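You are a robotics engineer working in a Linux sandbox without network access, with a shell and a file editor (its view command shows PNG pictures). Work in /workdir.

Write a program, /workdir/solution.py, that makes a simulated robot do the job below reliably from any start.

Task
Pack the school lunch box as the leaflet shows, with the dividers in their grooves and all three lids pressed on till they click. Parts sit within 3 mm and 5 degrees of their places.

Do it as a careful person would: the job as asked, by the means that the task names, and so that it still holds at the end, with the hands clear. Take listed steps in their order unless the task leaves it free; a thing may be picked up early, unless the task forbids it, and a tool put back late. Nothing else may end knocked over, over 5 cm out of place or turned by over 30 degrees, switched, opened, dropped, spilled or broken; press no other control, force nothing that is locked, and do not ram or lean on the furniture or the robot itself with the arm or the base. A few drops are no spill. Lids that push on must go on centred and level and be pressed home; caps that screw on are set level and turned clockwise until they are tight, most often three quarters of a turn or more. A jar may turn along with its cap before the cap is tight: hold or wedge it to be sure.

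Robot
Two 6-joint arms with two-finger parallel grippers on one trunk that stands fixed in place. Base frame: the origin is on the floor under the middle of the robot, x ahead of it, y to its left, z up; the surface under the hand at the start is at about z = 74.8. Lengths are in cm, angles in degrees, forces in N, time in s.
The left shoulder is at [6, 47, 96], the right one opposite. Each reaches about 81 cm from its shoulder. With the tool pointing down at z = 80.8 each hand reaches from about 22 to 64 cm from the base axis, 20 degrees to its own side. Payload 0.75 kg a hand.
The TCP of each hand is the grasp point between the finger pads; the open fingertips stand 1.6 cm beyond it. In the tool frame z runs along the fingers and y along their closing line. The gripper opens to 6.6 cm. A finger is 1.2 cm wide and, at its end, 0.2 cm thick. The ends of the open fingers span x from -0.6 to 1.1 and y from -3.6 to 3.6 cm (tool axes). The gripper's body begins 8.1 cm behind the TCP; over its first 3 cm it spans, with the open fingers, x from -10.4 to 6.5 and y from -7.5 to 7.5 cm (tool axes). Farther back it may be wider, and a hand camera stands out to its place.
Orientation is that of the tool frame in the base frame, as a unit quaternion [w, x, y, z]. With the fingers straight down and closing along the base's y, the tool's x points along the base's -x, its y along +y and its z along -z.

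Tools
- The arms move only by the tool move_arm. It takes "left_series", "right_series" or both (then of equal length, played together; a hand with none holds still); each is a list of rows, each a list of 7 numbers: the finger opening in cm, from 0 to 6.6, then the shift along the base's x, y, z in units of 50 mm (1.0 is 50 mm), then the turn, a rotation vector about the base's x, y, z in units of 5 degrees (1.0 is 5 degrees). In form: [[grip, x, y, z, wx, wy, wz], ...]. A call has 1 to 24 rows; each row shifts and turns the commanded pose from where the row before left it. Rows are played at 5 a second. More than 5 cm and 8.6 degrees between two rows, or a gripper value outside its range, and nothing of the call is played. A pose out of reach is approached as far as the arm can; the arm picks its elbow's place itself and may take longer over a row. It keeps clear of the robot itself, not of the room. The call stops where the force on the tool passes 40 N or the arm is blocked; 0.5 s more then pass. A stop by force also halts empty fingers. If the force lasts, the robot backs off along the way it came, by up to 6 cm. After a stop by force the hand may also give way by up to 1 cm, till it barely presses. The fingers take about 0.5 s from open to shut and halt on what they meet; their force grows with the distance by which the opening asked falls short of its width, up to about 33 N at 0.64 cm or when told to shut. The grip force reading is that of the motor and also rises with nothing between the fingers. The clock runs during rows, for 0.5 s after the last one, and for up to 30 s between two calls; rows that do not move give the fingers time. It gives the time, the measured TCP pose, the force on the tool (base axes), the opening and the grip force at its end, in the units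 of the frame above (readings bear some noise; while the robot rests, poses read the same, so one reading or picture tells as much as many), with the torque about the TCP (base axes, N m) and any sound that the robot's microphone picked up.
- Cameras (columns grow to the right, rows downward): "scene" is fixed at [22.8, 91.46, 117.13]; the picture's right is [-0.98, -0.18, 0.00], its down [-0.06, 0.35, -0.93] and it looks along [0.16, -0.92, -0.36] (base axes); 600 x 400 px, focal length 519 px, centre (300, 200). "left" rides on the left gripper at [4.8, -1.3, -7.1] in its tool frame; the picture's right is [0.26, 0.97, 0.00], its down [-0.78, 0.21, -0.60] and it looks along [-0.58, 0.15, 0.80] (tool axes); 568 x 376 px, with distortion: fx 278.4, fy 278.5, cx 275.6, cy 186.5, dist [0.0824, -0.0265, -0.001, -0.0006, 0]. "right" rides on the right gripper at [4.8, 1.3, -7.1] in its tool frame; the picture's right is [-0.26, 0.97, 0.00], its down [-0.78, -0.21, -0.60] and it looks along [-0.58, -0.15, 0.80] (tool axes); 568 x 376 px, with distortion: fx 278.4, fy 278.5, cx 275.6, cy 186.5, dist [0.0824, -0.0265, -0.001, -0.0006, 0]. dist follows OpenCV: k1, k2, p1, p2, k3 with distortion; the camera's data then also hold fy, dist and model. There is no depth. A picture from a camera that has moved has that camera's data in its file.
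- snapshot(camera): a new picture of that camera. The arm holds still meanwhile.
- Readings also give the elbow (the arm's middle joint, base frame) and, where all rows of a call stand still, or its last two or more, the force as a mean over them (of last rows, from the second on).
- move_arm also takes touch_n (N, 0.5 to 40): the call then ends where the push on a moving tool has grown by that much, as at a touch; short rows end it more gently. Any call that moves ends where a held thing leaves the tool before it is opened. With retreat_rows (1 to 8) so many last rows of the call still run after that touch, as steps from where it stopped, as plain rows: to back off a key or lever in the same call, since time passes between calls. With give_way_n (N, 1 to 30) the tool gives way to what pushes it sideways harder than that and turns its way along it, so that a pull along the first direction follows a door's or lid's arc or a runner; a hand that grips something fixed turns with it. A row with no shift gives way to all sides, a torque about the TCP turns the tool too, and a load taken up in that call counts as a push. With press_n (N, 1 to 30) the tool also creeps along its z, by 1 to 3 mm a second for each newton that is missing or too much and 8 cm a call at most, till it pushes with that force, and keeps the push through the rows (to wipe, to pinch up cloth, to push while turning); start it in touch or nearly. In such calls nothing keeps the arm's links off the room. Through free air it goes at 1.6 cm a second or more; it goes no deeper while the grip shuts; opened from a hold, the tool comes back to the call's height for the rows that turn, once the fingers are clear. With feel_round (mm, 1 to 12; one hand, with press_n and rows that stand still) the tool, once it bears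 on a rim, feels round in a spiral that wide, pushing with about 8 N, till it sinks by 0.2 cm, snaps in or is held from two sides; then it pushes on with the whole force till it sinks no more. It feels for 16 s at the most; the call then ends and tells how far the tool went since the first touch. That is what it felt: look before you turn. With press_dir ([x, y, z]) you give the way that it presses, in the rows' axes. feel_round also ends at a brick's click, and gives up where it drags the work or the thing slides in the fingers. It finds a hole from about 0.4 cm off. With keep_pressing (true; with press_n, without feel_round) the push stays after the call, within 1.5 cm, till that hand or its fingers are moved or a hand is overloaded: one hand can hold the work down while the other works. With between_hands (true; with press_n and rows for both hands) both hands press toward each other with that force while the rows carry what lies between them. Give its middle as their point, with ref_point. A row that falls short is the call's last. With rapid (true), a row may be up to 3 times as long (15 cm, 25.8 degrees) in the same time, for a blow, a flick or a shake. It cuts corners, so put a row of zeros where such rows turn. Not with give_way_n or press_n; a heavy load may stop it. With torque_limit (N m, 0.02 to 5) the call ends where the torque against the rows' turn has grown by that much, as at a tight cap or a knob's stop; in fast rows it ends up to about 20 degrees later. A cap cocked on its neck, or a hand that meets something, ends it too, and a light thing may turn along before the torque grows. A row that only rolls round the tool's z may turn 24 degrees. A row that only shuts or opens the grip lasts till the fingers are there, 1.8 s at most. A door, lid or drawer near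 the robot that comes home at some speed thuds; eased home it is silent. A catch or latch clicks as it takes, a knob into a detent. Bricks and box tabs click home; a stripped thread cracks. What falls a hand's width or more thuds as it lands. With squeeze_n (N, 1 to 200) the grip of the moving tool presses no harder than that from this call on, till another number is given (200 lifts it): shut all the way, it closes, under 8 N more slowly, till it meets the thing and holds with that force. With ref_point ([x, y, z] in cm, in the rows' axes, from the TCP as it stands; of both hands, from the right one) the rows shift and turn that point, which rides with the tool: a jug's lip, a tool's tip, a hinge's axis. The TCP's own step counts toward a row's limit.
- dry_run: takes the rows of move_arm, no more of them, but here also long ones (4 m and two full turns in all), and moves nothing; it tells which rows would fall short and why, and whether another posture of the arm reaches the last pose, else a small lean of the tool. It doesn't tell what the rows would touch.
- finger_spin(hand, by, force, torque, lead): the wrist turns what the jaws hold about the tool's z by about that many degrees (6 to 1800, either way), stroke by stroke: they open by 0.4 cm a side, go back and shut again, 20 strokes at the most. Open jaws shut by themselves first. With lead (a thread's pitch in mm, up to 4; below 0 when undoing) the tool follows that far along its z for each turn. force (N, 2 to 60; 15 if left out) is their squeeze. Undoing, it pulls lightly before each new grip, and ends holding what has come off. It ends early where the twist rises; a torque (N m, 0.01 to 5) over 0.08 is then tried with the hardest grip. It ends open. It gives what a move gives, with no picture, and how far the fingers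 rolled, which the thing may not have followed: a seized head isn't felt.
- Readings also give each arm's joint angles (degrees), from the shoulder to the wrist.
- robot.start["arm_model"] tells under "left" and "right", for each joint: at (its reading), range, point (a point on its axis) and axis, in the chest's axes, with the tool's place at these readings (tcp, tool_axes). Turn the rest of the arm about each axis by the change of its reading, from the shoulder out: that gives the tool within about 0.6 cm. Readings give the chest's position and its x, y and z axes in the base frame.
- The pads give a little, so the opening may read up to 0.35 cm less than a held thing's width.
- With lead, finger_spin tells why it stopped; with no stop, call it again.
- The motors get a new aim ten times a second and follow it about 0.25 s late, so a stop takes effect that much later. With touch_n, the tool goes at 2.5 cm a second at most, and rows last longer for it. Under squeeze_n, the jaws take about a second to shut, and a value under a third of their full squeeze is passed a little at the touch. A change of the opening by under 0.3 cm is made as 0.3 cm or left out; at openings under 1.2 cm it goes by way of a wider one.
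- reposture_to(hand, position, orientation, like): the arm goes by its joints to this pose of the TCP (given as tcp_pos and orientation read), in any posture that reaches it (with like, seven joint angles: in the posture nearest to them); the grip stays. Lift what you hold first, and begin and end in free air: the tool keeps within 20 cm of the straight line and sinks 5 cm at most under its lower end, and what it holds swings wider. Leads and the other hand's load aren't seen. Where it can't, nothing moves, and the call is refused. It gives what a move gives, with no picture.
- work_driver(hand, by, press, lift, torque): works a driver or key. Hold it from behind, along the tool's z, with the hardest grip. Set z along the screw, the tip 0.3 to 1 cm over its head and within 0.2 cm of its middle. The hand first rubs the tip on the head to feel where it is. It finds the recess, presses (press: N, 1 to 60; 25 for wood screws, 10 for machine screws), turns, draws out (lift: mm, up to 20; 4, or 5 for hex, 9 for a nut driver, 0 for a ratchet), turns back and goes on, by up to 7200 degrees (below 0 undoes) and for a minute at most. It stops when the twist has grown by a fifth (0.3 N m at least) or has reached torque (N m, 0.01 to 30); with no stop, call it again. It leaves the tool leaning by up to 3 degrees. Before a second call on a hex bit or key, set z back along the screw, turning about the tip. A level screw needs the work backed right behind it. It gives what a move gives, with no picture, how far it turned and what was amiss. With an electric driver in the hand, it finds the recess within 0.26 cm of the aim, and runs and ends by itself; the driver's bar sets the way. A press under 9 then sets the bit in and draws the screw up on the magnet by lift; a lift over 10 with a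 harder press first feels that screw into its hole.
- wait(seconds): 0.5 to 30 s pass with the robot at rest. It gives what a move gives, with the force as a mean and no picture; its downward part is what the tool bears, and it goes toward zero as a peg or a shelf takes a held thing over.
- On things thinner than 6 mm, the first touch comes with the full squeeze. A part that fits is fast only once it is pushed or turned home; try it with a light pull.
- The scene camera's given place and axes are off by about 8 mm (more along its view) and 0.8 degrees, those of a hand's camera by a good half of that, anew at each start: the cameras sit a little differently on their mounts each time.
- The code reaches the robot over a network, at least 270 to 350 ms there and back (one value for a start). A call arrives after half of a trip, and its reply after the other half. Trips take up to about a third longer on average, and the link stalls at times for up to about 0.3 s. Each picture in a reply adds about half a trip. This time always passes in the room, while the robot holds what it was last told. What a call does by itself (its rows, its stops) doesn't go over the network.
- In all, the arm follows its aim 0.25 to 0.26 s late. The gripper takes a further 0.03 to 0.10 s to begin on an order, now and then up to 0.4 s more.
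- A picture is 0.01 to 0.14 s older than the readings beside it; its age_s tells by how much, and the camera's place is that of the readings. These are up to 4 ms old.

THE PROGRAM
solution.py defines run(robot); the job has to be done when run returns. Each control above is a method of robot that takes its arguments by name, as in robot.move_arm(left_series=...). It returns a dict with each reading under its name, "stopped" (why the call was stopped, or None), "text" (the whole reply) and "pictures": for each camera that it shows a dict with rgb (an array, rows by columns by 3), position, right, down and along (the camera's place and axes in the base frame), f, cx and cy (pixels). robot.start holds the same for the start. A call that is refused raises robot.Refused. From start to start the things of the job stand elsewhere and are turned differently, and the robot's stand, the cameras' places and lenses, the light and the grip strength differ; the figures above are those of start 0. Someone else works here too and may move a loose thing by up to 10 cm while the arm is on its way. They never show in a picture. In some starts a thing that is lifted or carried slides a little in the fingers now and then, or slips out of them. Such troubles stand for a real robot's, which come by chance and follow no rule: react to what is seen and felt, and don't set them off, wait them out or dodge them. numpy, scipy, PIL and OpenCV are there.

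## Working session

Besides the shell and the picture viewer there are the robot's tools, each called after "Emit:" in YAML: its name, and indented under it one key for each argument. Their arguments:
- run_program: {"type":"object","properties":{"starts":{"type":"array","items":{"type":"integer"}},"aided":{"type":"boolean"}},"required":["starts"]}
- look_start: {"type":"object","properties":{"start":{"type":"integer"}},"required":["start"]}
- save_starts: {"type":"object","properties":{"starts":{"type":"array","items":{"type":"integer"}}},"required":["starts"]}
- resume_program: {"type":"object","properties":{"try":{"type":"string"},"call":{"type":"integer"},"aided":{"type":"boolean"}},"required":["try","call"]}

Start 0 reads:
t: 0.0
left_tcp_pos: [32.07, 15.08, 106.51]
left_orientation: [-0.003, 0.001, 1.0, 0.005]
left_ft_force: [-0.2, 0.4, 0.2]
left_torque: [0.0, 0.01, -0.01]
left_gripper_width: 6.61
left_finger_force: 0.0
left_joint angles: [50.8, 10.9, 0.0, 75.0, 0.0, 94.7, 50.6]
left_elbow: [13.3, 38.08, 124.31]
right_tcp_pos: [38.95, -15.09, 96.67]
right_orientation: [-0.004, -0.001, 1.0, -0.004]
right_ft_force: [-0.2, 0.2, 0.3]
right_torque: [-0.01, 0.02, -0.02]
right_gripper_width: 6.61
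right_finger_force: 0.1
right_joint angles: [44.0, 21.6, 0.0, 78.2, 0.0, 81.0, 43.9]
right_elbow: [17.91, -35.48, 121.69]
chest position: [0.01, -0.01, 96.01]
chest axes: [[1.0, -0.0002, 0.0], [0.0002, 1.0, 0.0], [0.0, 0.0, 1.0]]
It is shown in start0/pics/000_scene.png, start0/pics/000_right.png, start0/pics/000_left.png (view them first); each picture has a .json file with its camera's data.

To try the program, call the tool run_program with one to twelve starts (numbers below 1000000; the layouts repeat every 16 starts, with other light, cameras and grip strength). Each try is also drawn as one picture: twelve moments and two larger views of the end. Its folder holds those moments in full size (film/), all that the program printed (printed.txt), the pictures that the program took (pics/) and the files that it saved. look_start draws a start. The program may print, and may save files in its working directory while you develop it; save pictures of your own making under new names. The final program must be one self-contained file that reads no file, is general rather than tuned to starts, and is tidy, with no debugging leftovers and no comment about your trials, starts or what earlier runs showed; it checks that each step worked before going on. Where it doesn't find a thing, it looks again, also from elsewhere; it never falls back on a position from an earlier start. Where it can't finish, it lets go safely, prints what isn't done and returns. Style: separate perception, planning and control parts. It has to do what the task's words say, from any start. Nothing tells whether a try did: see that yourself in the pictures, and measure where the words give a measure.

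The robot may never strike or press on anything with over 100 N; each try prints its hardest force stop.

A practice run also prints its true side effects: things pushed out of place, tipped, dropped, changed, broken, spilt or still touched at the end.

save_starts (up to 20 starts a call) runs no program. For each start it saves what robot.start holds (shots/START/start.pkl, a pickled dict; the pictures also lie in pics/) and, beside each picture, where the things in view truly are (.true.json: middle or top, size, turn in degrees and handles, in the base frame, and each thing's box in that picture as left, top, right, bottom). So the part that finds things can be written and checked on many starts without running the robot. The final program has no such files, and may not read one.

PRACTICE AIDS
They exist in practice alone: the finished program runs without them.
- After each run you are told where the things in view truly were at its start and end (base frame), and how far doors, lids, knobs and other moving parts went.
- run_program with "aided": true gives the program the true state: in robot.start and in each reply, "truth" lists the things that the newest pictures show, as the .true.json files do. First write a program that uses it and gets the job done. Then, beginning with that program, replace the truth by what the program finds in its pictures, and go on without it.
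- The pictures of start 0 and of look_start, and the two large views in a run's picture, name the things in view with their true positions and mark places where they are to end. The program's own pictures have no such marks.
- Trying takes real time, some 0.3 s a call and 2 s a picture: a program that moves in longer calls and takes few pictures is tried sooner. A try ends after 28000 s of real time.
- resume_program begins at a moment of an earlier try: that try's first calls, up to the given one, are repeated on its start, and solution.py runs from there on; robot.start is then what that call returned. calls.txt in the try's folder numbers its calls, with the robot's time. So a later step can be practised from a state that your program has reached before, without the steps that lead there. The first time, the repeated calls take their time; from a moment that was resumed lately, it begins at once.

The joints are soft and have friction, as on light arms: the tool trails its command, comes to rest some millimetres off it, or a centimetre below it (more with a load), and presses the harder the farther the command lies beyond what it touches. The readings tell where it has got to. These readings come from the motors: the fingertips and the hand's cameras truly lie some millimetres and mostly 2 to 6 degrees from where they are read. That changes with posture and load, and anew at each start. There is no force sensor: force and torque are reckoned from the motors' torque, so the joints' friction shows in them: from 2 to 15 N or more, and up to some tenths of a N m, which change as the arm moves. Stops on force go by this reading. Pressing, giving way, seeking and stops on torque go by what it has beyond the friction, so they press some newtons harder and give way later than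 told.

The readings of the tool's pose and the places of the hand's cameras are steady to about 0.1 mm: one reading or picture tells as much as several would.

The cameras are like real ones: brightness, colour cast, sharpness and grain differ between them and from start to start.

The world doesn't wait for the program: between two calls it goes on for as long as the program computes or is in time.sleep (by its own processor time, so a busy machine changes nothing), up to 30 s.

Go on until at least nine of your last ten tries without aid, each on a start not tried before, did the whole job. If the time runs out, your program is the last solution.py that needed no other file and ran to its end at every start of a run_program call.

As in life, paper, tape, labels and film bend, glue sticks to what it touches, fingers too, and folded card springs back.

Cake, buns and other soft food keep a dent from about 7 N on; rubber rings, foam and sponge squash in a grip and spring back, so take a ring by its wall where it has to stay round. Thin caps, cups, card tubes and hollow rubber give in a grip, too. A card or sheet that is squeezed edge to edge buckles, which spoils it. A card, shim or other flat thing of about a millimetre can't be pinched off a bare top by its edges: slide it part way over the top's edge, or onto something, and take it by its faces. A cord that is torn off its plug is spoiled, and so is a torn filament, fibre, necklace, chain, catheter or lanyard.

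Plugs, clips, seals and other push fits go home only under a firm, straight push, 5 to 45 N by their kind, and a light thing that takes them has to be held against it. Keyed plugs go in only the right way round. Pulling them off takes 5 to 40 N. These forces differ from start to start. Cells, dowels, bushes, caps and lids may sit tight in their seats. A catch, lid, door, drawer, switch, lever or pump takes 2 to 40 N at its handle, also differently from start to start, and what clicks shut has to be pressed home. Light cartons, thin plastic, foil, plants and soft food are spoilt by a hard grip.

```bash
cd /workdir; ls -laR . | head -50; for f in start0/pics/*.json; do echo $f; cat $f; echo; done; nproc; free -g; python3 -c "import sys, numpy, scipy, cv2, PIL; print(sys.version, numpy.__version__, scipy.__version__, cv2.__version__, PIL.__version__)"; pip list 2>/dev/null
```

```text
.:
total 16
drwxr-xr-x  4 agent agent 4096 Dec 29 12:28 .
drwxr-xr-x 22 root  root  4096 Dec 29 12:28 ..
drwxr-xr-x  2 agent agent 4096 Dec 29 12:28 pics
drwxr-xr-x  3 agent agent 4096 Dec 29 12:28 start0

./pics:
total 8
drwxr-xr-x 2 agent agent 4096 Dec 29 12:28 .
drwxr-xr-x 4 agent agent 4096 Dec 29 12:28 ..

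./start0:
total 12
drwxr-xr-x 3 agent agent 4096 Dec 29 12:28 .
drwxr-xr-x 4 agent agent 4096 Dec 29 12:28 ..
drwxr-xr-x 2 agent agent 4096 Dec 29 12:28 pics

./start0/pics:
total 1076
drwxr-xr-x 2 agent agent   4096 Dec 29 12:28 .
drwxr-xr-x 3 agent agent   4096 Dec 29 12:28 ..
-rw-r--r-- 1 agent agent    272 Jan  1  1970 000_left.json
-rw-r--r-- 1 agent agent 342573 Jan  1  1970 000_left.png
-rw-r--r-- 1 agent agent    276 Jan  1  1970 000_right.json
-rw-r--r-- 1 agent agent 304477 Jan  1  1970 000_right.png
-rw-r--r-- 1 agent agent    195 Jan  1  1970 000_scene.json
-rw-r--r-- 1 agent agent 428449 Jan  1  1970 000_scene.png
start0/pics/000_left.json
{"position": [27.4, 13.83, 113.59], "right": [-0.2547, 0.967, 0.011], "down": [0.7808, 0.1989, 0.5923], "along": [0.5705, 0.1594, -0.8056], "f": 278.4, "cx": 275.6, "cy": 186.5, "fy": 278.5, "dist": [0.0824, -0.0265, -0.001, -0.0006, 0], "model": "radial", "age_s": 0.046}
start0/pics/000_right.json
{"position": [34.22, -13.71, 103.68], "right": [0.2539, 0.9672, -0.0102], "down": [0.7825, -0.1991, 0.59], "along": [0.5686, -0.1578, -0.8074], "f": 278.4, "cx": 275.6, "cy": 186.5, "fy": 278.5, "dist": [0.0824, -0.0265, -0.001, -0.0006, 0], "model": "radial", "age_s": 0.021}
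start0/pics/000_scene.json
{"position": [22.8, 91.46, 117.13], "right": [-0.9843, -0.1764, 0.0], "down": [-0.0635, 0.3542, -0.933], "along": [0.1646, -0.9184, -0.3599], "f": 518.8, "cx": 300.0, "cy": 200.0, "age_s": 0.045}
2
               total        used        free      shared  buff/cache   available
Mem:               3           0           3           0           0           3
Swap:              0           0           0
3.13.15 (main, Aug  5 2026, 12:25:43) [GCC 15.3.0] 2.3.5 1.16.1 4.12.0 12.3.0
```

View /workdir/start0/pics/000_scene.png

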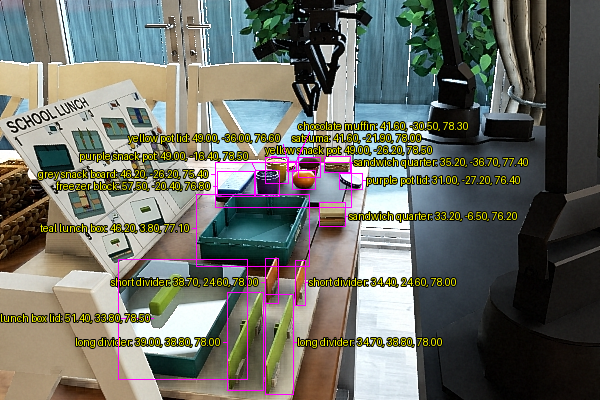

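View /workdir/start0/pics/000_right.png

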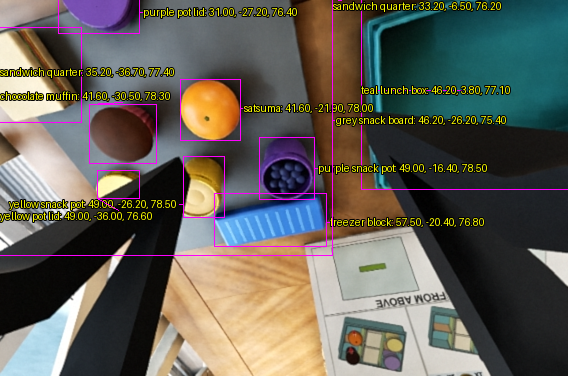

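View /workdir/start0/pics/000_left.png

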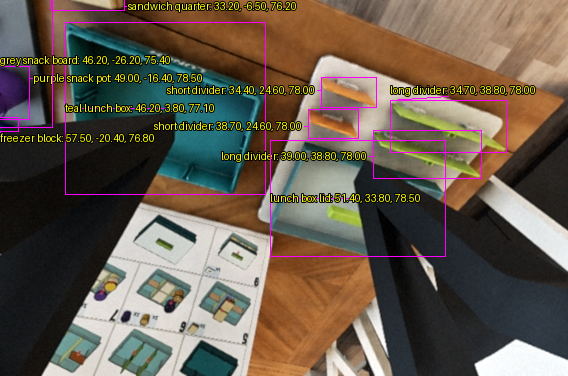

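Emit:
save_starts:
  starts: [0,1,2,3,4,5,6,7,8,9,10,11,12,13,14,15]

```text
shots/0: start.pkl, pics/000_scene.true.json, pics/000_right.true.json, pics/000_left.true.json
shots/1: start.pkl, pics/000_scene.true.json, pics/000_right.true.json, pics/000_left.true.json
shots/2: start.pkl, pics/000_scene.true.json, pics/000_right.true.json, pics/000_left.true.json
shots/3: start.pkl, pics/000_scene.true.json, pics/000_right.true.json, pics/000_left.true.json
shots/4: start.pkl, pics/000_scene.true.json, pics/000_right.true.json, pics/000_left.true.json
shots/5: start.pkl, pics/000_scene.true.json, pics/000_right.true.json, pics/000_left.true.json
shots/6: start.pkl, pics/000_scene.true.json, pics/000_right.true.json, pics/000_left.true.json
shots/7: start.pkl, pics/000_scene.true.json, pics/000_right.true.json, pics/000_left.true.json
shots/8: start.pkl, pics/000_scene.true.json, pics/000_right.true.json, pics/000_left.true.json
shots/9: start.pkl, pics/000_scene.true.json, pics/000_right.true.json, pics/000_left.true.json
shots/10: start.pkl, pics/000_scene.true.json, pics/000_right.true.json, pics/000_left.true.json
shots/11: start.pkl, pics/000_scene.true.json, pics/000_right.true.json, pics/000_left.true.json
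shots/12: start.pkl, pics/000_scene.true.json, pics/000_right.true.json, pics/000_left.true.json
shots/13: start.pkl, pics/000_scene.true.json, pics/000_right.true.json, pics/000_left.true.json
shots/14: start.pkl, pics/000_scene.true.json, pics/000_right.true.json, pics/000_left.true.json
shots/15: start.pkl, pics/000_scene.true.json, pics/000_right.true.json, pics/000_left.true.json
```

Emit:
look_start:
  start: 1

```text
t: 0.0
left_tcp_pos: [34.57, 23.63, 103.65]
left_orientation: [-0.004, 0.001, 1.0, 0.004]
left_ft_force: [-0.5, -0.2, -0.8]
left_torque: [0.01, 0.03, 0.02]
left_gripper_width: 6.61
left_finger_force: 0.1
left_joint angles: [39.3, 2.4, 0.0, 91.7, 0.0, 86.6, 39.1]
left_elbow: [11.6, 42.39, 125.69]
right_tcp_pos: [34.06, -9.61, 99.46]
right_orientation: [-0.004, -0.001, 1.0, -0.005]
right_ft_force: [0.3, -0.6, 0.1]
right_torque: [0.04, -0.06, 0.03]
right_gripper_width: 6.61
right_finger_force: 0.0
right_joint angles: [53.1, 22.7, 0.0, 71.0, 0.1, 87.1, 53.0]
right_elbow: [16.31, -33.31, 121.41]
chest position: [-0.01, -0.01, 95.99]
chest axes: [[1.0, -0.0002, 0.0], [0.0002, 1.0, 0.0], [0.0, 0.0, 1.0]]
pictures: runs/002_start1/pics/000_scene.png, runs/002_start1/pics/000_right.png, runs/002_start1/pics/000_left.png
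```

```bash
cd /workdir; ls -R shots/0 runs; cat shots/0/pics/000_scene.true.json; echo; python3 -c "
import pickle
d=pickle.load(open('shots/0/start.pkl','rb'))
for k,v in d.items():
    if k=='pictures':
        for c,p in v.items(): print(c,{a:(b if a!='rgb' else b.shape) for a,b in p.items()})
    else: print(k,repr(v))
"
```

```text
runs:
002_start1

runs/002_start1:
pics

runs/002_start1/pics:
000_left.json
000_left.png
000_right.json
000_right.png
000_scene.json
000_scene.png

shots/0:
pics
start.pkl

shots/0/pics:
000_left.json
000_left.png
000_left.true.json
000_right.json
000_right.png
000_right.true.json
000_scene.json
000_scene.png
000_scene.true.json
{"time_s": 0.0, "things": [{"name": "teal lunch box", "centre": [46.2, 3.8, 77.1], "size": [22.4, 16.4, 4.6], "yaw": -90.0, "tilt": 0, "foot_top_z": [74.8, 79.4], "box": [196, 194, 309, 266]}, {"name": "long divider", "centre": [34.7, 38.8, 78.0], "size": [0.8, 14.9, 4.1], "yaw": 0.0, "tilt": 0, "foot_top_z": [76.0, 80.1], "box": [265, 294, 293, 394]}, {"name": "short divider", "centre": [34.4, 24.6, 78.0], "size": [0.3, 6.6, 4.1], "yaw": 0.0, "tilt": 0, "foot_top_z": [76.0, 80.1], "box": [295, 260, 305, 305]}, {"name": "long divider", "centre": [39.0, 38.8, 78.0], "size": [0.8, 14.9, 4.1], "yaw": 0.0, "tilt": 0, "foot_top_z": [76.0, 80.1], "box": [227, 292, 263, 390]}, {"name": "short divider", "centre": [38.7, 24.6, 78.0], "size": [0.3, 6.6, 4.1], "yaw": 0.0, "tilt": 0, "foot_top_z": [76.0, 80.1], "box": [265, 258, 278, 303]}, {"name": "freezer block", "centre": [57.5, -20.4, 76.8], "size": [5.4, 13.6, 1.6], "yaw": 0.0, "tilt": 0, "foot_top_z": [76.0, 77.6], "box": [217, 171, 254, 196]}, {"name": "sandwich quarter", "centre": [33.2, -6.5, 76.2], "size": [5.2, 6.2, 2.8], "yaw": 9.0, "tilt": 0, "foot_top_z": [74.8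, 77.6], "box": [319, 202, 345, 226]}, {"name": "sandwich quarter", "centre": [35.2, -36.7, 77.4], "size": [5.2, 6.2, 2.8], "yaw": -90.0, "tilt": 0, "foot_top_z": [76.0, 78.8], "box": [324, 156, 350, 172]}, {"name": "purple snack pot", "centre": [49.0, -16.4, 78.5], "size": [5.5, 5.5, 5.0], "yaw": -90.0, "tilt": 0, "foot_top_z": [76.0, 81.0], "box": [255, 170, 279, 196]}, {"name": "yellow snack pot", "centre": [49.0, -26.2, 78.5], "size": [5.5, 5.5, 5.0], "yaw": -90.0, "tilt": 0, "foot_top_z": [76.0, 81.0], "box": [265, 157, 288, 183]}, {"name": "satsuma", "centre": [41.6, -21.9, 78.0], "size": [5.4, 5.4, 4.1], "yaw": -90.0, "tilt": 0, "foot_top_z": [76.0, 80.1], "box": [292, 170, 315, 189]}, {"name": "chocolate muffin", "centre": [41.6, -30.5, 78.3], "size": [5.4, 5.4, 4.7], "yaw": -90.0, "tilt": 0, "foot_top_z": [76.0, 80.7], "box": [298, 157, 320, 177]}, {"name": "purple pot lid", "centre": [31.0, -27.2, 76.4], "size": [5.7, 5.7, 1.2], "yaw": 133.0, "tilt": 21, "foot_top_z": [74.4, 78.3], "box": [339, 173, 362, 189]}, {"name": "yellow pot lid", "centre": [49.0, -36.0, 76.6], "size": [5.7, 5.7, 1.2], "yaw": -90.0, "tilt": 0, "foot_top_z": [76.0, 77.1], "box": [287, 161, 296, 171]}, {"name": "lunch box lid", "centre": [51.4, 33.8, 78.5], "size": [22.3, 16.3, 5.0], "yaw": -90.0, "tilt": 0, "foot_top_z": [76.0, 81.0], "box": [118, 259, 247, 379]}, {"name": "grey snack board", "centre": [46.2, -26.2, 75.4], "size": [27.0, 29.0, 1.2], "yaw": -90.0, "tilt": 0, "foot_top_z": [74.8, 76.0], "box": [215, 162, 351, 207]}]}
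stopped None
text 't: 0.0\nleft_tcp_pos: [32.07, 15.08, 106.51]\nleft_orientation: [-0.003, 0.001, 1.0, 0.005]\nleft_ft_force: [-0.2, 0.4, 0.2]\nleft_torque: [0.0, 0.01, -0.01]\nleft_gripper_width: 6.61\nleft_finger_force: 0.0\nleft_joint angles: [50.8, 10.9, 0.0, 75.0, 0.0, 94.7, 50.6]\nleft_elbow: [13.3, 38.08, 124.31]\nright_tcp_pos: [38.95, -15.09, 96.67]\nright_orientation: [-0.004, -0.001, 1.0, -0.004]\nright_ft_force: [-0.2, 0.2, 0.3]\nright_torque: [-0.01, 0.02, -0.02]\nright_gripper_width: 6.61\nright_finger_force: 0.1\nright_joint angles: [44.0, 21.6, 0.0, 78.2, 0.0, 81.0, 43.9]\nright_elbow: [17.91, -35.48, 121.69]\nchest position: [0.01, -0.01, 96.01]\nchest axes: [[1.0, -0.0002, 0.0], [0.0002, 1.0, 0.0], [0.0, 0.0, 1.0]]'
t 0.0
left_tcp_pos [32.07, 15.08, 106.51]
left_orientation [-0.003, 0.001, 1.0, 0.005]
left_ft_force [-0.2, 0.4, 0.2]
left_torque [0.0, 0.01, -0.01]
left_gripper_width 6.61
left_finger_force 0.0
left_joint angles [50.8, 10.9, 0.0, 75.0, 0.0, 94.7, 50.6]
left_elbow [13.3, 38.08, 124.31]
right_tcp_pos [38.95, -15.09, 96.67]
right_orientation [-0.004, -0.001, 1.0, -0.004]
right_ft_force [-0.2, 0.2, 0.3]
right_torque [-0.01, 0.02, -0.02]
right_gripper_width 6.61
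right_finger_force 0.1
right_joint angles [44.0, 21.6, 0.0, 78.2, 0.0, 81.0, 43.9]
right_elbow [17.91, -35.48, 121.69]
chest position [0.01, -0.01, 96.01]
chest axes [[1.0, -0.0002, 0.0], [0.0002, 1.0, 0.0], [0.0, 0.0, 1.0]]
scene {'position': array([ 22.8 ,  91.46, 117.13]), 'right': array([-0.9843, -0.1764,  0.    ]), 'down': array([-0.0635,  0.3542, -0.933 ]), 'along': array([ 0.1646, -0.9184, -0.3599]), 'f': 518.8, 'cx': 300.0, 'cy': 200.0, 'age_s': 0.045, 'rgb': (400, 600, 3)}
right {'position': array([ 34.22, -13.71, 103.68]), 'right': array([ 0.2539,  0.9672, -0.0102]), 'down': array([ 0.7825, -0.1991,  0.59  ]), 'along': array([ 0.5686, -0.1578, -0.8074]), 'f': 278.4, 'cx': 275.6, 'cy': 186.5, 'fy': 278.5, 'dist': array([ 0.0824, -0.0265, -0.001 , -0.0006,  0.    ]), 'model': 'radial', 'age_s': 0.021, 'rgb': (376, 568, 3)}
left {'position': array([ 27.4 ,  13.83, 113.59]), 'right': array([-0.2547,  0.967 ,  0.011 ]), 'down': array([0.7808, 0.1989, 0.5923]), 'along': array([ 0.5705,  0.1594, -0.8056]), 'f': 278.4, 'cx': 275.6, 'cy': 186.5, 'fy': 278.5, 'dist': array([ 0.0824, -0.0265, -0.001 , -0.0006,  0.    ]), 'model': 'radial', 'age_s': 0.046, 'rgb': (376, 568, 3)}
arm_model {'left': {'at': [50.78, 10.87, 0.01, 75.05, -0.01, 94.74, 50.64], 'range': [[-175.0, 175.0], [-104.0, 70.0], [0.0, 0.0], [2.0, 178.0], [-175.0, 175.0], [-105.0, 126.0], [-175.0, 175.0]], 'point': [[6.0, 47.0, -4.8], [6.0, 47.0, 0.0], [6.0, 47.0, 0.0], [13.27, 38.09, 28.34], [25.89, 22.63, 29.76], [32.2, 14.91, 30.48], [32.12, 15.0, 20.0]], 'axis': [[0.0, 0.0, -1.0], [0.7747, 0.6324, 0.0], [0.0, 0.0, 0.0], [0.7747, 0.6324, 0.0], [-0.6307, 0.7727, -0.0713], [0.7747, 0.6324, 0.0002], [0.007, -0.0089, 0.9999]], 'slides': [False, False, False, False, False, False, False], 'tcp': [32.06, 15.08,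 10.5], 'tool_axes': [[-1.0, 0.0015, 0.0062], [0.0015, 1.0, 0.0089], [-0.0062, 0.0089, -0.9999]]}, 'right': {'at': [44.05, 21.57, 0.0, 78.16, 0.05, 80.98, 43.87], 'range': [[-175.0, 175.0], [-104.0, 70.0], [0.0, 0.0], [2.0, 178.0], [-175.0, 175.0], [-105.0, 126.0], [-175.0, 175.0]], 'point': [[6.0, -47.0, -4.81], [6.0, -47.0, 0.0], [6.0, -47.0, 0.0], [17.91, -35.48, 25.71], [32.08, -21.78, 22.33], [39.16, -14.92, 20.64], [39.06, -15.01, 10.17]], 'axis': [[0.0, 0.0, 1.0], [-0.6953, 0.7187, 0.0], [0.0, 0.0, 0.0], [-0.6953, 0.7187, 0.0], [0.7084, 0.6853, -0.1689], [-0.6952, 0.7189, 0.0009], [-0.0095, -0.008, -0.9999]], 'slides': [False, False, False, False, False, False, False], 'tcp': [38.98, -15.08, 0.67], 'tool_axes': [[-1.0, -0.0022, 0.0087], [-0.0023, 1.0, -0.0079], [-0.0087, -0.008, -0.9999]]}}
```

View /workdir/runs/002_start1/pics/000_scene.png

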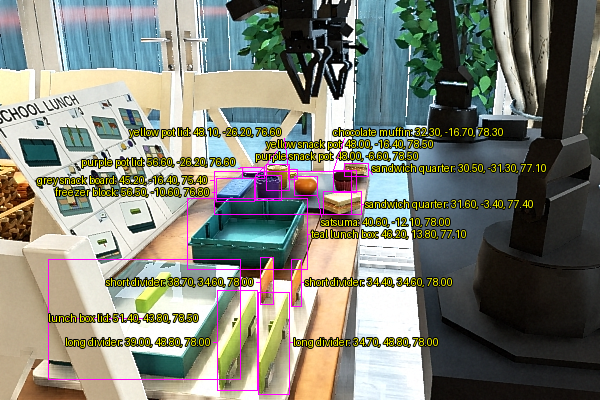

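```bash
cd /workdir; python3 -c "
import json,pickle
for s in range(16):
    th={}
    allt=[]
    for c in ['scene','right','left']:
        for t in json.load(open(f'shots/{s}/pics/000_{c}.true.json'))['things']:
            k=(t['name'],tuple(t['centre']))
            if k not in th: th[k]=t
    d=pickle.load(open(f'shots/{s}/start.pkl','rb'))
    print('== start',s,d['left_tcp_pos'],d['right_tcp_pos'],d['pictures']['scene']['position'],d['pictures']['scene']['along'],d['chest position'])
    for k in sorted(th):
        t=th[k]; print('   ',t['name'][:18].ljust(18),t['centre'],t['size'],t['yaw'],t['tilt'],{a:b for a,b in t.items() if a not in ('name','centre','size','yaw','tilt','foot_top_z','box')})
" > truths.txt; head -75 truths.txt; grep == truths.txt
```

```text
== start 0 [32.07, 15.08, 106.51] [38.95, -15.09, 96.67] [ 22.8   91.46 117.13] [ 0.1646 -0.9184 -0.3599] [0.01, -0.01, 96.01]
    chocolate muffin   [41.6, -30.5, 78.3] [5.4, 5.4, 4.7] -90.0 0 {}
    freezer block      [57.5, -20.4, 76.8] [5.4, 13.6, 1.6] 0.0 0 {}
    grey snack board   [46.2, -26.2, 75.4] [27.0, 29.0, 1.2] -90.0 0 {}
    long divider       [34.7, 38.8, 78.0] [0.8, 14.9, 4.1] 0.0 0 {}
    long divider       [39.0, 38.8, 78.0] [0.8, 14.9, 4.1] 0.0 0 {}
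    lunch box lid      [51.4, 33.8, 78.5] [22.3, 16.3, 5.0] -90.0 0 {}
    purple pot lid     [31.0, -27.2, 76.4] [5.7, 5.7, 1.2] 133.0 21 {}
    purple snack pot   [49.0, -16.4, 78.5] [5.5, 5.5, 5.0] -90.0 0 {}
    sandwich quarter   [33.2, -6.5, 76.2] [5.2, 6.2, 2.8] 9.0 0 {}
    sandwich quarter   [35.2, -36.7, 77.4] [5.2, 6.2, 2.8] -90.0 0 {}
    satsuma            [41.6, -21.9, 78.0] [5.4, 5.4, 4.1] -90.0 0 {}
    short divider      [34.4, 24.6, 78.0] [0.3, 6.6, 4.1] 0.0 0 {}
    short divider      [38.7, 24.6, 78.0] [0.3, 6.6, 4.1] 0.0 0 {}
    teal lunch box     [46.2, 3.8, 77.1] [22.4, 16.4, 4.6] -90.0 0 {}
    yellow pot lid     [49.0, -36.0, 76.6] [5.7, 5.7, 1.2] -90.0 0 {}
    yellow snack pot   [49.0, -26.2, 78.5] [5.5, 5.5, 5.0] -90.0 0 {}
== start 1 [34.57, 23.63, 103.65] [34.06, -9.61, 99.46] [ 22.23 101.07 112.88] [ 0.1736 -0.9343 -0.3114] [-0.01, -0.01, 95.99]
    chocolate muffin   [32.3, -16.7, 78.3] [5.4, 5.4, 4.7] -159.0 0 {}
    freezer block      [56.5, -10.6, 76.8] [5.4, 13.6, 1.6] 0.0 0 {}
    grey snack board   [45.2, -16.4, 75.4] [27.0, 29.0, 1.2] -90.0 0 {}
    long divider       [34.7, 48.8, 78.0] [0.8, 14.9, 4.1] 0.0 0 {}
    long divider       [39.0, 48.8, 78.0] [0.8, 14.9, 4.1] 0.0 0 {}
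    lunch box lid      [51.4, 43.8, 78.5] [22.3, 16.3, 5.0] -90.0 0 {}
    purple pot lid     [56.6, -26.2, 76.6] [5.7, 5.7, 1.2] -90.0 0 {}
    purple snack pot   [48.0, -6.6, 78.5] [5.5, 5.5, 5.0] -90.0 0 {}
    sandwich quarter   [30.5, -31.3, 77.1] [5.2, 6.2, 2.8] 174.0 17 {}
    sandwich quarter   [31.6, -3.4, 77.4] [5.2, 6.2, 2.8] -43.0 0 {}
    satsuma            [40.6, -12.1, 78.0] [5.4, 5.4, 4.1] -90.0 0 {}
    short divider      [34.4, 34.6, 78.0] [0.3, 6.6, 4.1] 0.0 0 {}
    short divider      [38.7, 34.6, 78.0] [0.3, 6.6, 4.1] 0.0 0 {}
    teal lunch box     [46.2, 13.8, 77.1] [22.4, 16.4, 4.6] -90.0 0 {}
    yellow pot lid     [48.1, -26.2, 76.6] [5.7, 5.7, 1.2] -90.0 0 {}
    yellow snack pot   [48.0, -16.4, 78.5] [5.5, 5.5, 5.0] -90.0 0 {}
== start 2 [27.57, 9.14, 107.1] [43.98, -25.12, 98.92] [  6.29  89.43 121.1 ] [ 0.407  -0.8317 -0.3776] [0.01, -0.0, 95.99]
    chocolate muffin   [38.6, -15.1, 78.3] [5.4, 5.4, 4.7] 20.0 0 {}
    freezer block      [62.5, -20.4, 76.8] [5.4, 13.6, 1.6] 0.0 0 {}
    grey snack board   [51.2, -26.2, 75.4] [27.0, 29.0, 1.2] -90.0 0 {}
    long divider       [39.2, 40.6, 78.0] [0.8, 14.9, 4.1] -2.0 0 {}
    long divider       [43.5, 40.4, 78.0] [0.8, 14.9, 4.1] -2.0 0 {}
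    lunch box lid      [55.8, 35.1, 78.5] [22.3, 16.3, 5.0] -92.0 0 {}
    purple pot lid     [62.5, -36.0, 76.6] [5.7, 5.7, 1.2] -90.0 0 {}
    purple snack pot   [54.0, -16.4, 78.5] [5.5, 5.5, 5.0] -90.0 0 {}
    sandwich quarter   [37.8, -36.7, 77.4] [5.2, 6.2, 2.8] -94.0 0 {}
    sandwich quarter   [38.6, -23.9, 77.4] [5.2, 6.2, 2.8] -31.0 0 {}
    satsuma            [36.7, 4.9, 76.8] [5.4, 5.4, 4.1] 58.0 0 {}
    short divider      [38.6, 26.4, 78.0] [0.3, 6.6, 4.1] -2.0 0 {}
    short divider      [42.9, 26.3, 78.0] [0.3, 6.6, 4.1] -2.0 0 {}
    teal lunch box     [51.2, 3.8, 77.1] [22.4, 16.4, 4.6] -90.0 0 {}
    yellow pot lid     [54.0, -36.0, 76.6] [5.7, 5.7, 1.2] -90.0 0 {}
    yellow snack pot   [54.0, -26.2, 78.5] [5.5, 5.5, 5.0] -90.0 0 {}
== start 3 [38.9, 15.34, 96.64] [31.78, -15.68, 107.85] [  3.93 -84.28 110.49] [ 0.4344  0.8523 -0.2914] [0.0, 0.01, 95.99]
    chocolate muffin   [33.5, -23.6, 78.3] [5.4, 5.4, 4.7] -140.0 0 {}
    freezer block      [57.5, -20.4, 76.8] [5.4, 13.6, 1.6] 0.0 0 {}
    long divider       [34.1, 39.1, 78.0] [0.8, 14.9, 4.1] -2.0 0 {}
    long divider       [38.4, 39.0, 78.0] [0.8, 14.9, 4.1] -2.0 0 {}
    lunch box lid      [50.7, 33.7, 78.5] [22.3, 16.3, 5.0] -92.0 0 {}
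    purple pot lid     [57.5, -36.0, 76.6] [5.7, 5.7, 1.2] -90.0 0 {}
    purple snack pot   [31.1, 2.3, 77.3] [5.5, 5.5, 5.0] -95.0 0 {}
    sandwich quarter   [31.4, -41.3, 76.9] [5.2, 6.2, 2.8] -99.0 18 {}
    sandwich quarter   [35.2, -15.7, 77.4] [5.2, 6.2, 2.8] -90.0 0 {}
    satsuma            [41.6, -21.9, 78.0] [5.4, 5.4, 4.1] -90.0 0 {}
    short divider      [33.5, 24.9, 78.0] [0.3, 6.6, 4.1] -2.0 0 {}
    short divider      [37.8, 24.8, 78.0] [0.3, 6.6, 4.1] -2.0 0 {}
    teal lunch box     [46.2, 3.8, 77.1] [22.4, 16.4, 4.6] -90.0 0 {}
    white draining boa [45.5, 33.8, 76.0] [27.0, 29.0, 2.4] -92.0 0 {}
    yellow pot lid     [49.0, -36.0, 76.6] [5.7, 5.7, 1.2] -90.0 0 {}
    yellow snack pot   [49.0, -26.2, 78.5] [5.5, 5.5, 5.0] -90.0 0 {}
== start 4 [28.41, 5.92, 104.28] [30.76, -17.58, 108.87] [ 17.76  95.96 114.15] [ 0.2187 -0.9263 -0.3069] [0.01, 0.0, 96.01]
    chocolate muffin   [32.7, -7.7, 77.1] [5.4, 5.4, 4.7] 171.0 0 {}
    freezer block      [57.5, -20.4, 76.8] [5.4, 13.6, 1.6] 0.0 0 {}
    grey snack board   [46.2, -26.2, 75.4] [27.0, 29.0, 1.2] -90.0 0 {}
    long divider       [34.1, 40.5, 78.0] [0.8, 14.9, 4.1] 1.0 0 {}
    long divider       [38.4, 40.6, 78.0] [0.8, 14.9, 4.1] 1.0 0 {}
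    lunch box lid      [51.0, 35.9, 78.5] [22.3, 16.3, 5.0] -89.0 0 {}
== start 0 [32.07, 15.08, 106.51] [38.95, -15.09, 96.67] [ 22.8   91.46 117.13] [ 0.1646 -0.9184 -0.3599] [0.01, -0.01, 96.01]
== start 1 [34.57, 23.63, 103.65] [34.06, -9.61, 99.46] [ 22.23 101.07 112.88] [ 0.1736 -0.9343 -0.3114] [-0.01, -0.01, 95.99]
== start 2 [27.57, 9.14, 107.1] [43.98, -25.12, 98.92] [  6.29  89.43 121.1 ] [ 0.407  -0.8317 -0.3776] [0.01, -0.0, 95.99]
== start 3 [38.9, 15.34, 96.64] [31.78, -15.68, 107.85] [  3.93 -84.28 110.49] [ 0.4344  0.8523 -0.2914] [0.0, 0.01, 95.99]
== start 4 [28.41, 5.92, 104.28] [30.76, -17.58, 108.87] [ 17.76  95.96 114.15] [ 0.2187 -0.9263 -0.3069] [0.01, 0.0, 96.01]
== start 5 [33.19, 12.28, 101.04] [32.14, -14.91, 104.18] [ 16.17  94.71 111.67] [ 0.2199 -0.9315 -0.2898] [-0.0, 0.0, 96.0]
== start 6 [32.69, 13.68, 101.01] [26.22, -12.31, 109.27] [ 20.4   91.14 124.06] [ 0.1838 -0.8755 -0.447 ] [0.01, -0.02, 95.99]
== start 7 [32.84, 13.24, 101.61] [42.32, -27.32, 100.91] [ 10.67  93.12 110.97] [ 0.3205 -0.902  -0.2891] [-0.0, 0.0, 96.01]
== start 8 [33.37, 11.88, 101.25] [36.51, -20.46, 105.29] [  6.48  86.12 118.02] [ 0.3792 -0.8365 -0.3956] [0.0, 0.0, 95.99]
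== start 9 [35.32, 1.57, 96.46] [33.18, -25.53, 107.15] [  6.87 -92.24 125.66] [ 0.3527  0.8211 -0.4488] [0.01, 0.0, 96.0]
== start 10 [34.79, 6.64, 103.51] [39.02, -34.55, 108.93] [ 17.98 -92.58 122.24] [ 0.2595  0.8569 -0.4454] [-0.01, 0.01, 96.0]
== start 11 [34.88, 5.75, 96.54] [39.04, -28.08, 102.63] [ 28.6   84.3  122.67] [ 0.1547 -0.8883 -0.4324] [0.01, -0.01, 96.0]
== start 12 [26.28, 12.27, 107.57] [33.26, -71.17, 106.56] [-13.99 113.54 133.32] [ 0.4705 -0.8049 -0.3616] [-0.01, -0.01, 96.0]
== start 13 [33.22, 12.47, 104.52] [35.67, -21.82, 107.34] [ 10.76 -82.32 107.94] [ 0.3722  0.8979 -0.2349] [-0.0, -0.0, 96.01]
== start 14 [46.27, 32.82, 99.17] [34.85, -5.82, 96.52] [ 14.17 106.03 108.34] [ 0.2726 -0.9352 -0.2258] [-0.01, -0.0, 96.01]
== start 15 [35.42, 0.13, 98.91] [40.85, -35.52, 108.77] [ 10.98 -91.13 128.88] [ 0.3037  0.8087 -0.5038] [-0.01, 0.01, 96.0]
```

```bash
cd /workdir; mkdir -p view; python3 -c "
import pickle,numpy as np
from PIL import Image
for c in ['scene','right','left']:
  for h in range(2):
    ims=[pickle.load(open(f'shots/{s}/start.pkl','rb'))['pictures'][c]['rgb'] for s in range(h*8,h*8+8)]
    ims.append(ims[0]*0)
    M=np.vstack([np.hstack(ims[i*3:i*3+3]) for i in range(3)])
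    Image.fromarray(M).save(f'view/m_{c}{h}.png')
"
```

```text
(no output)
```

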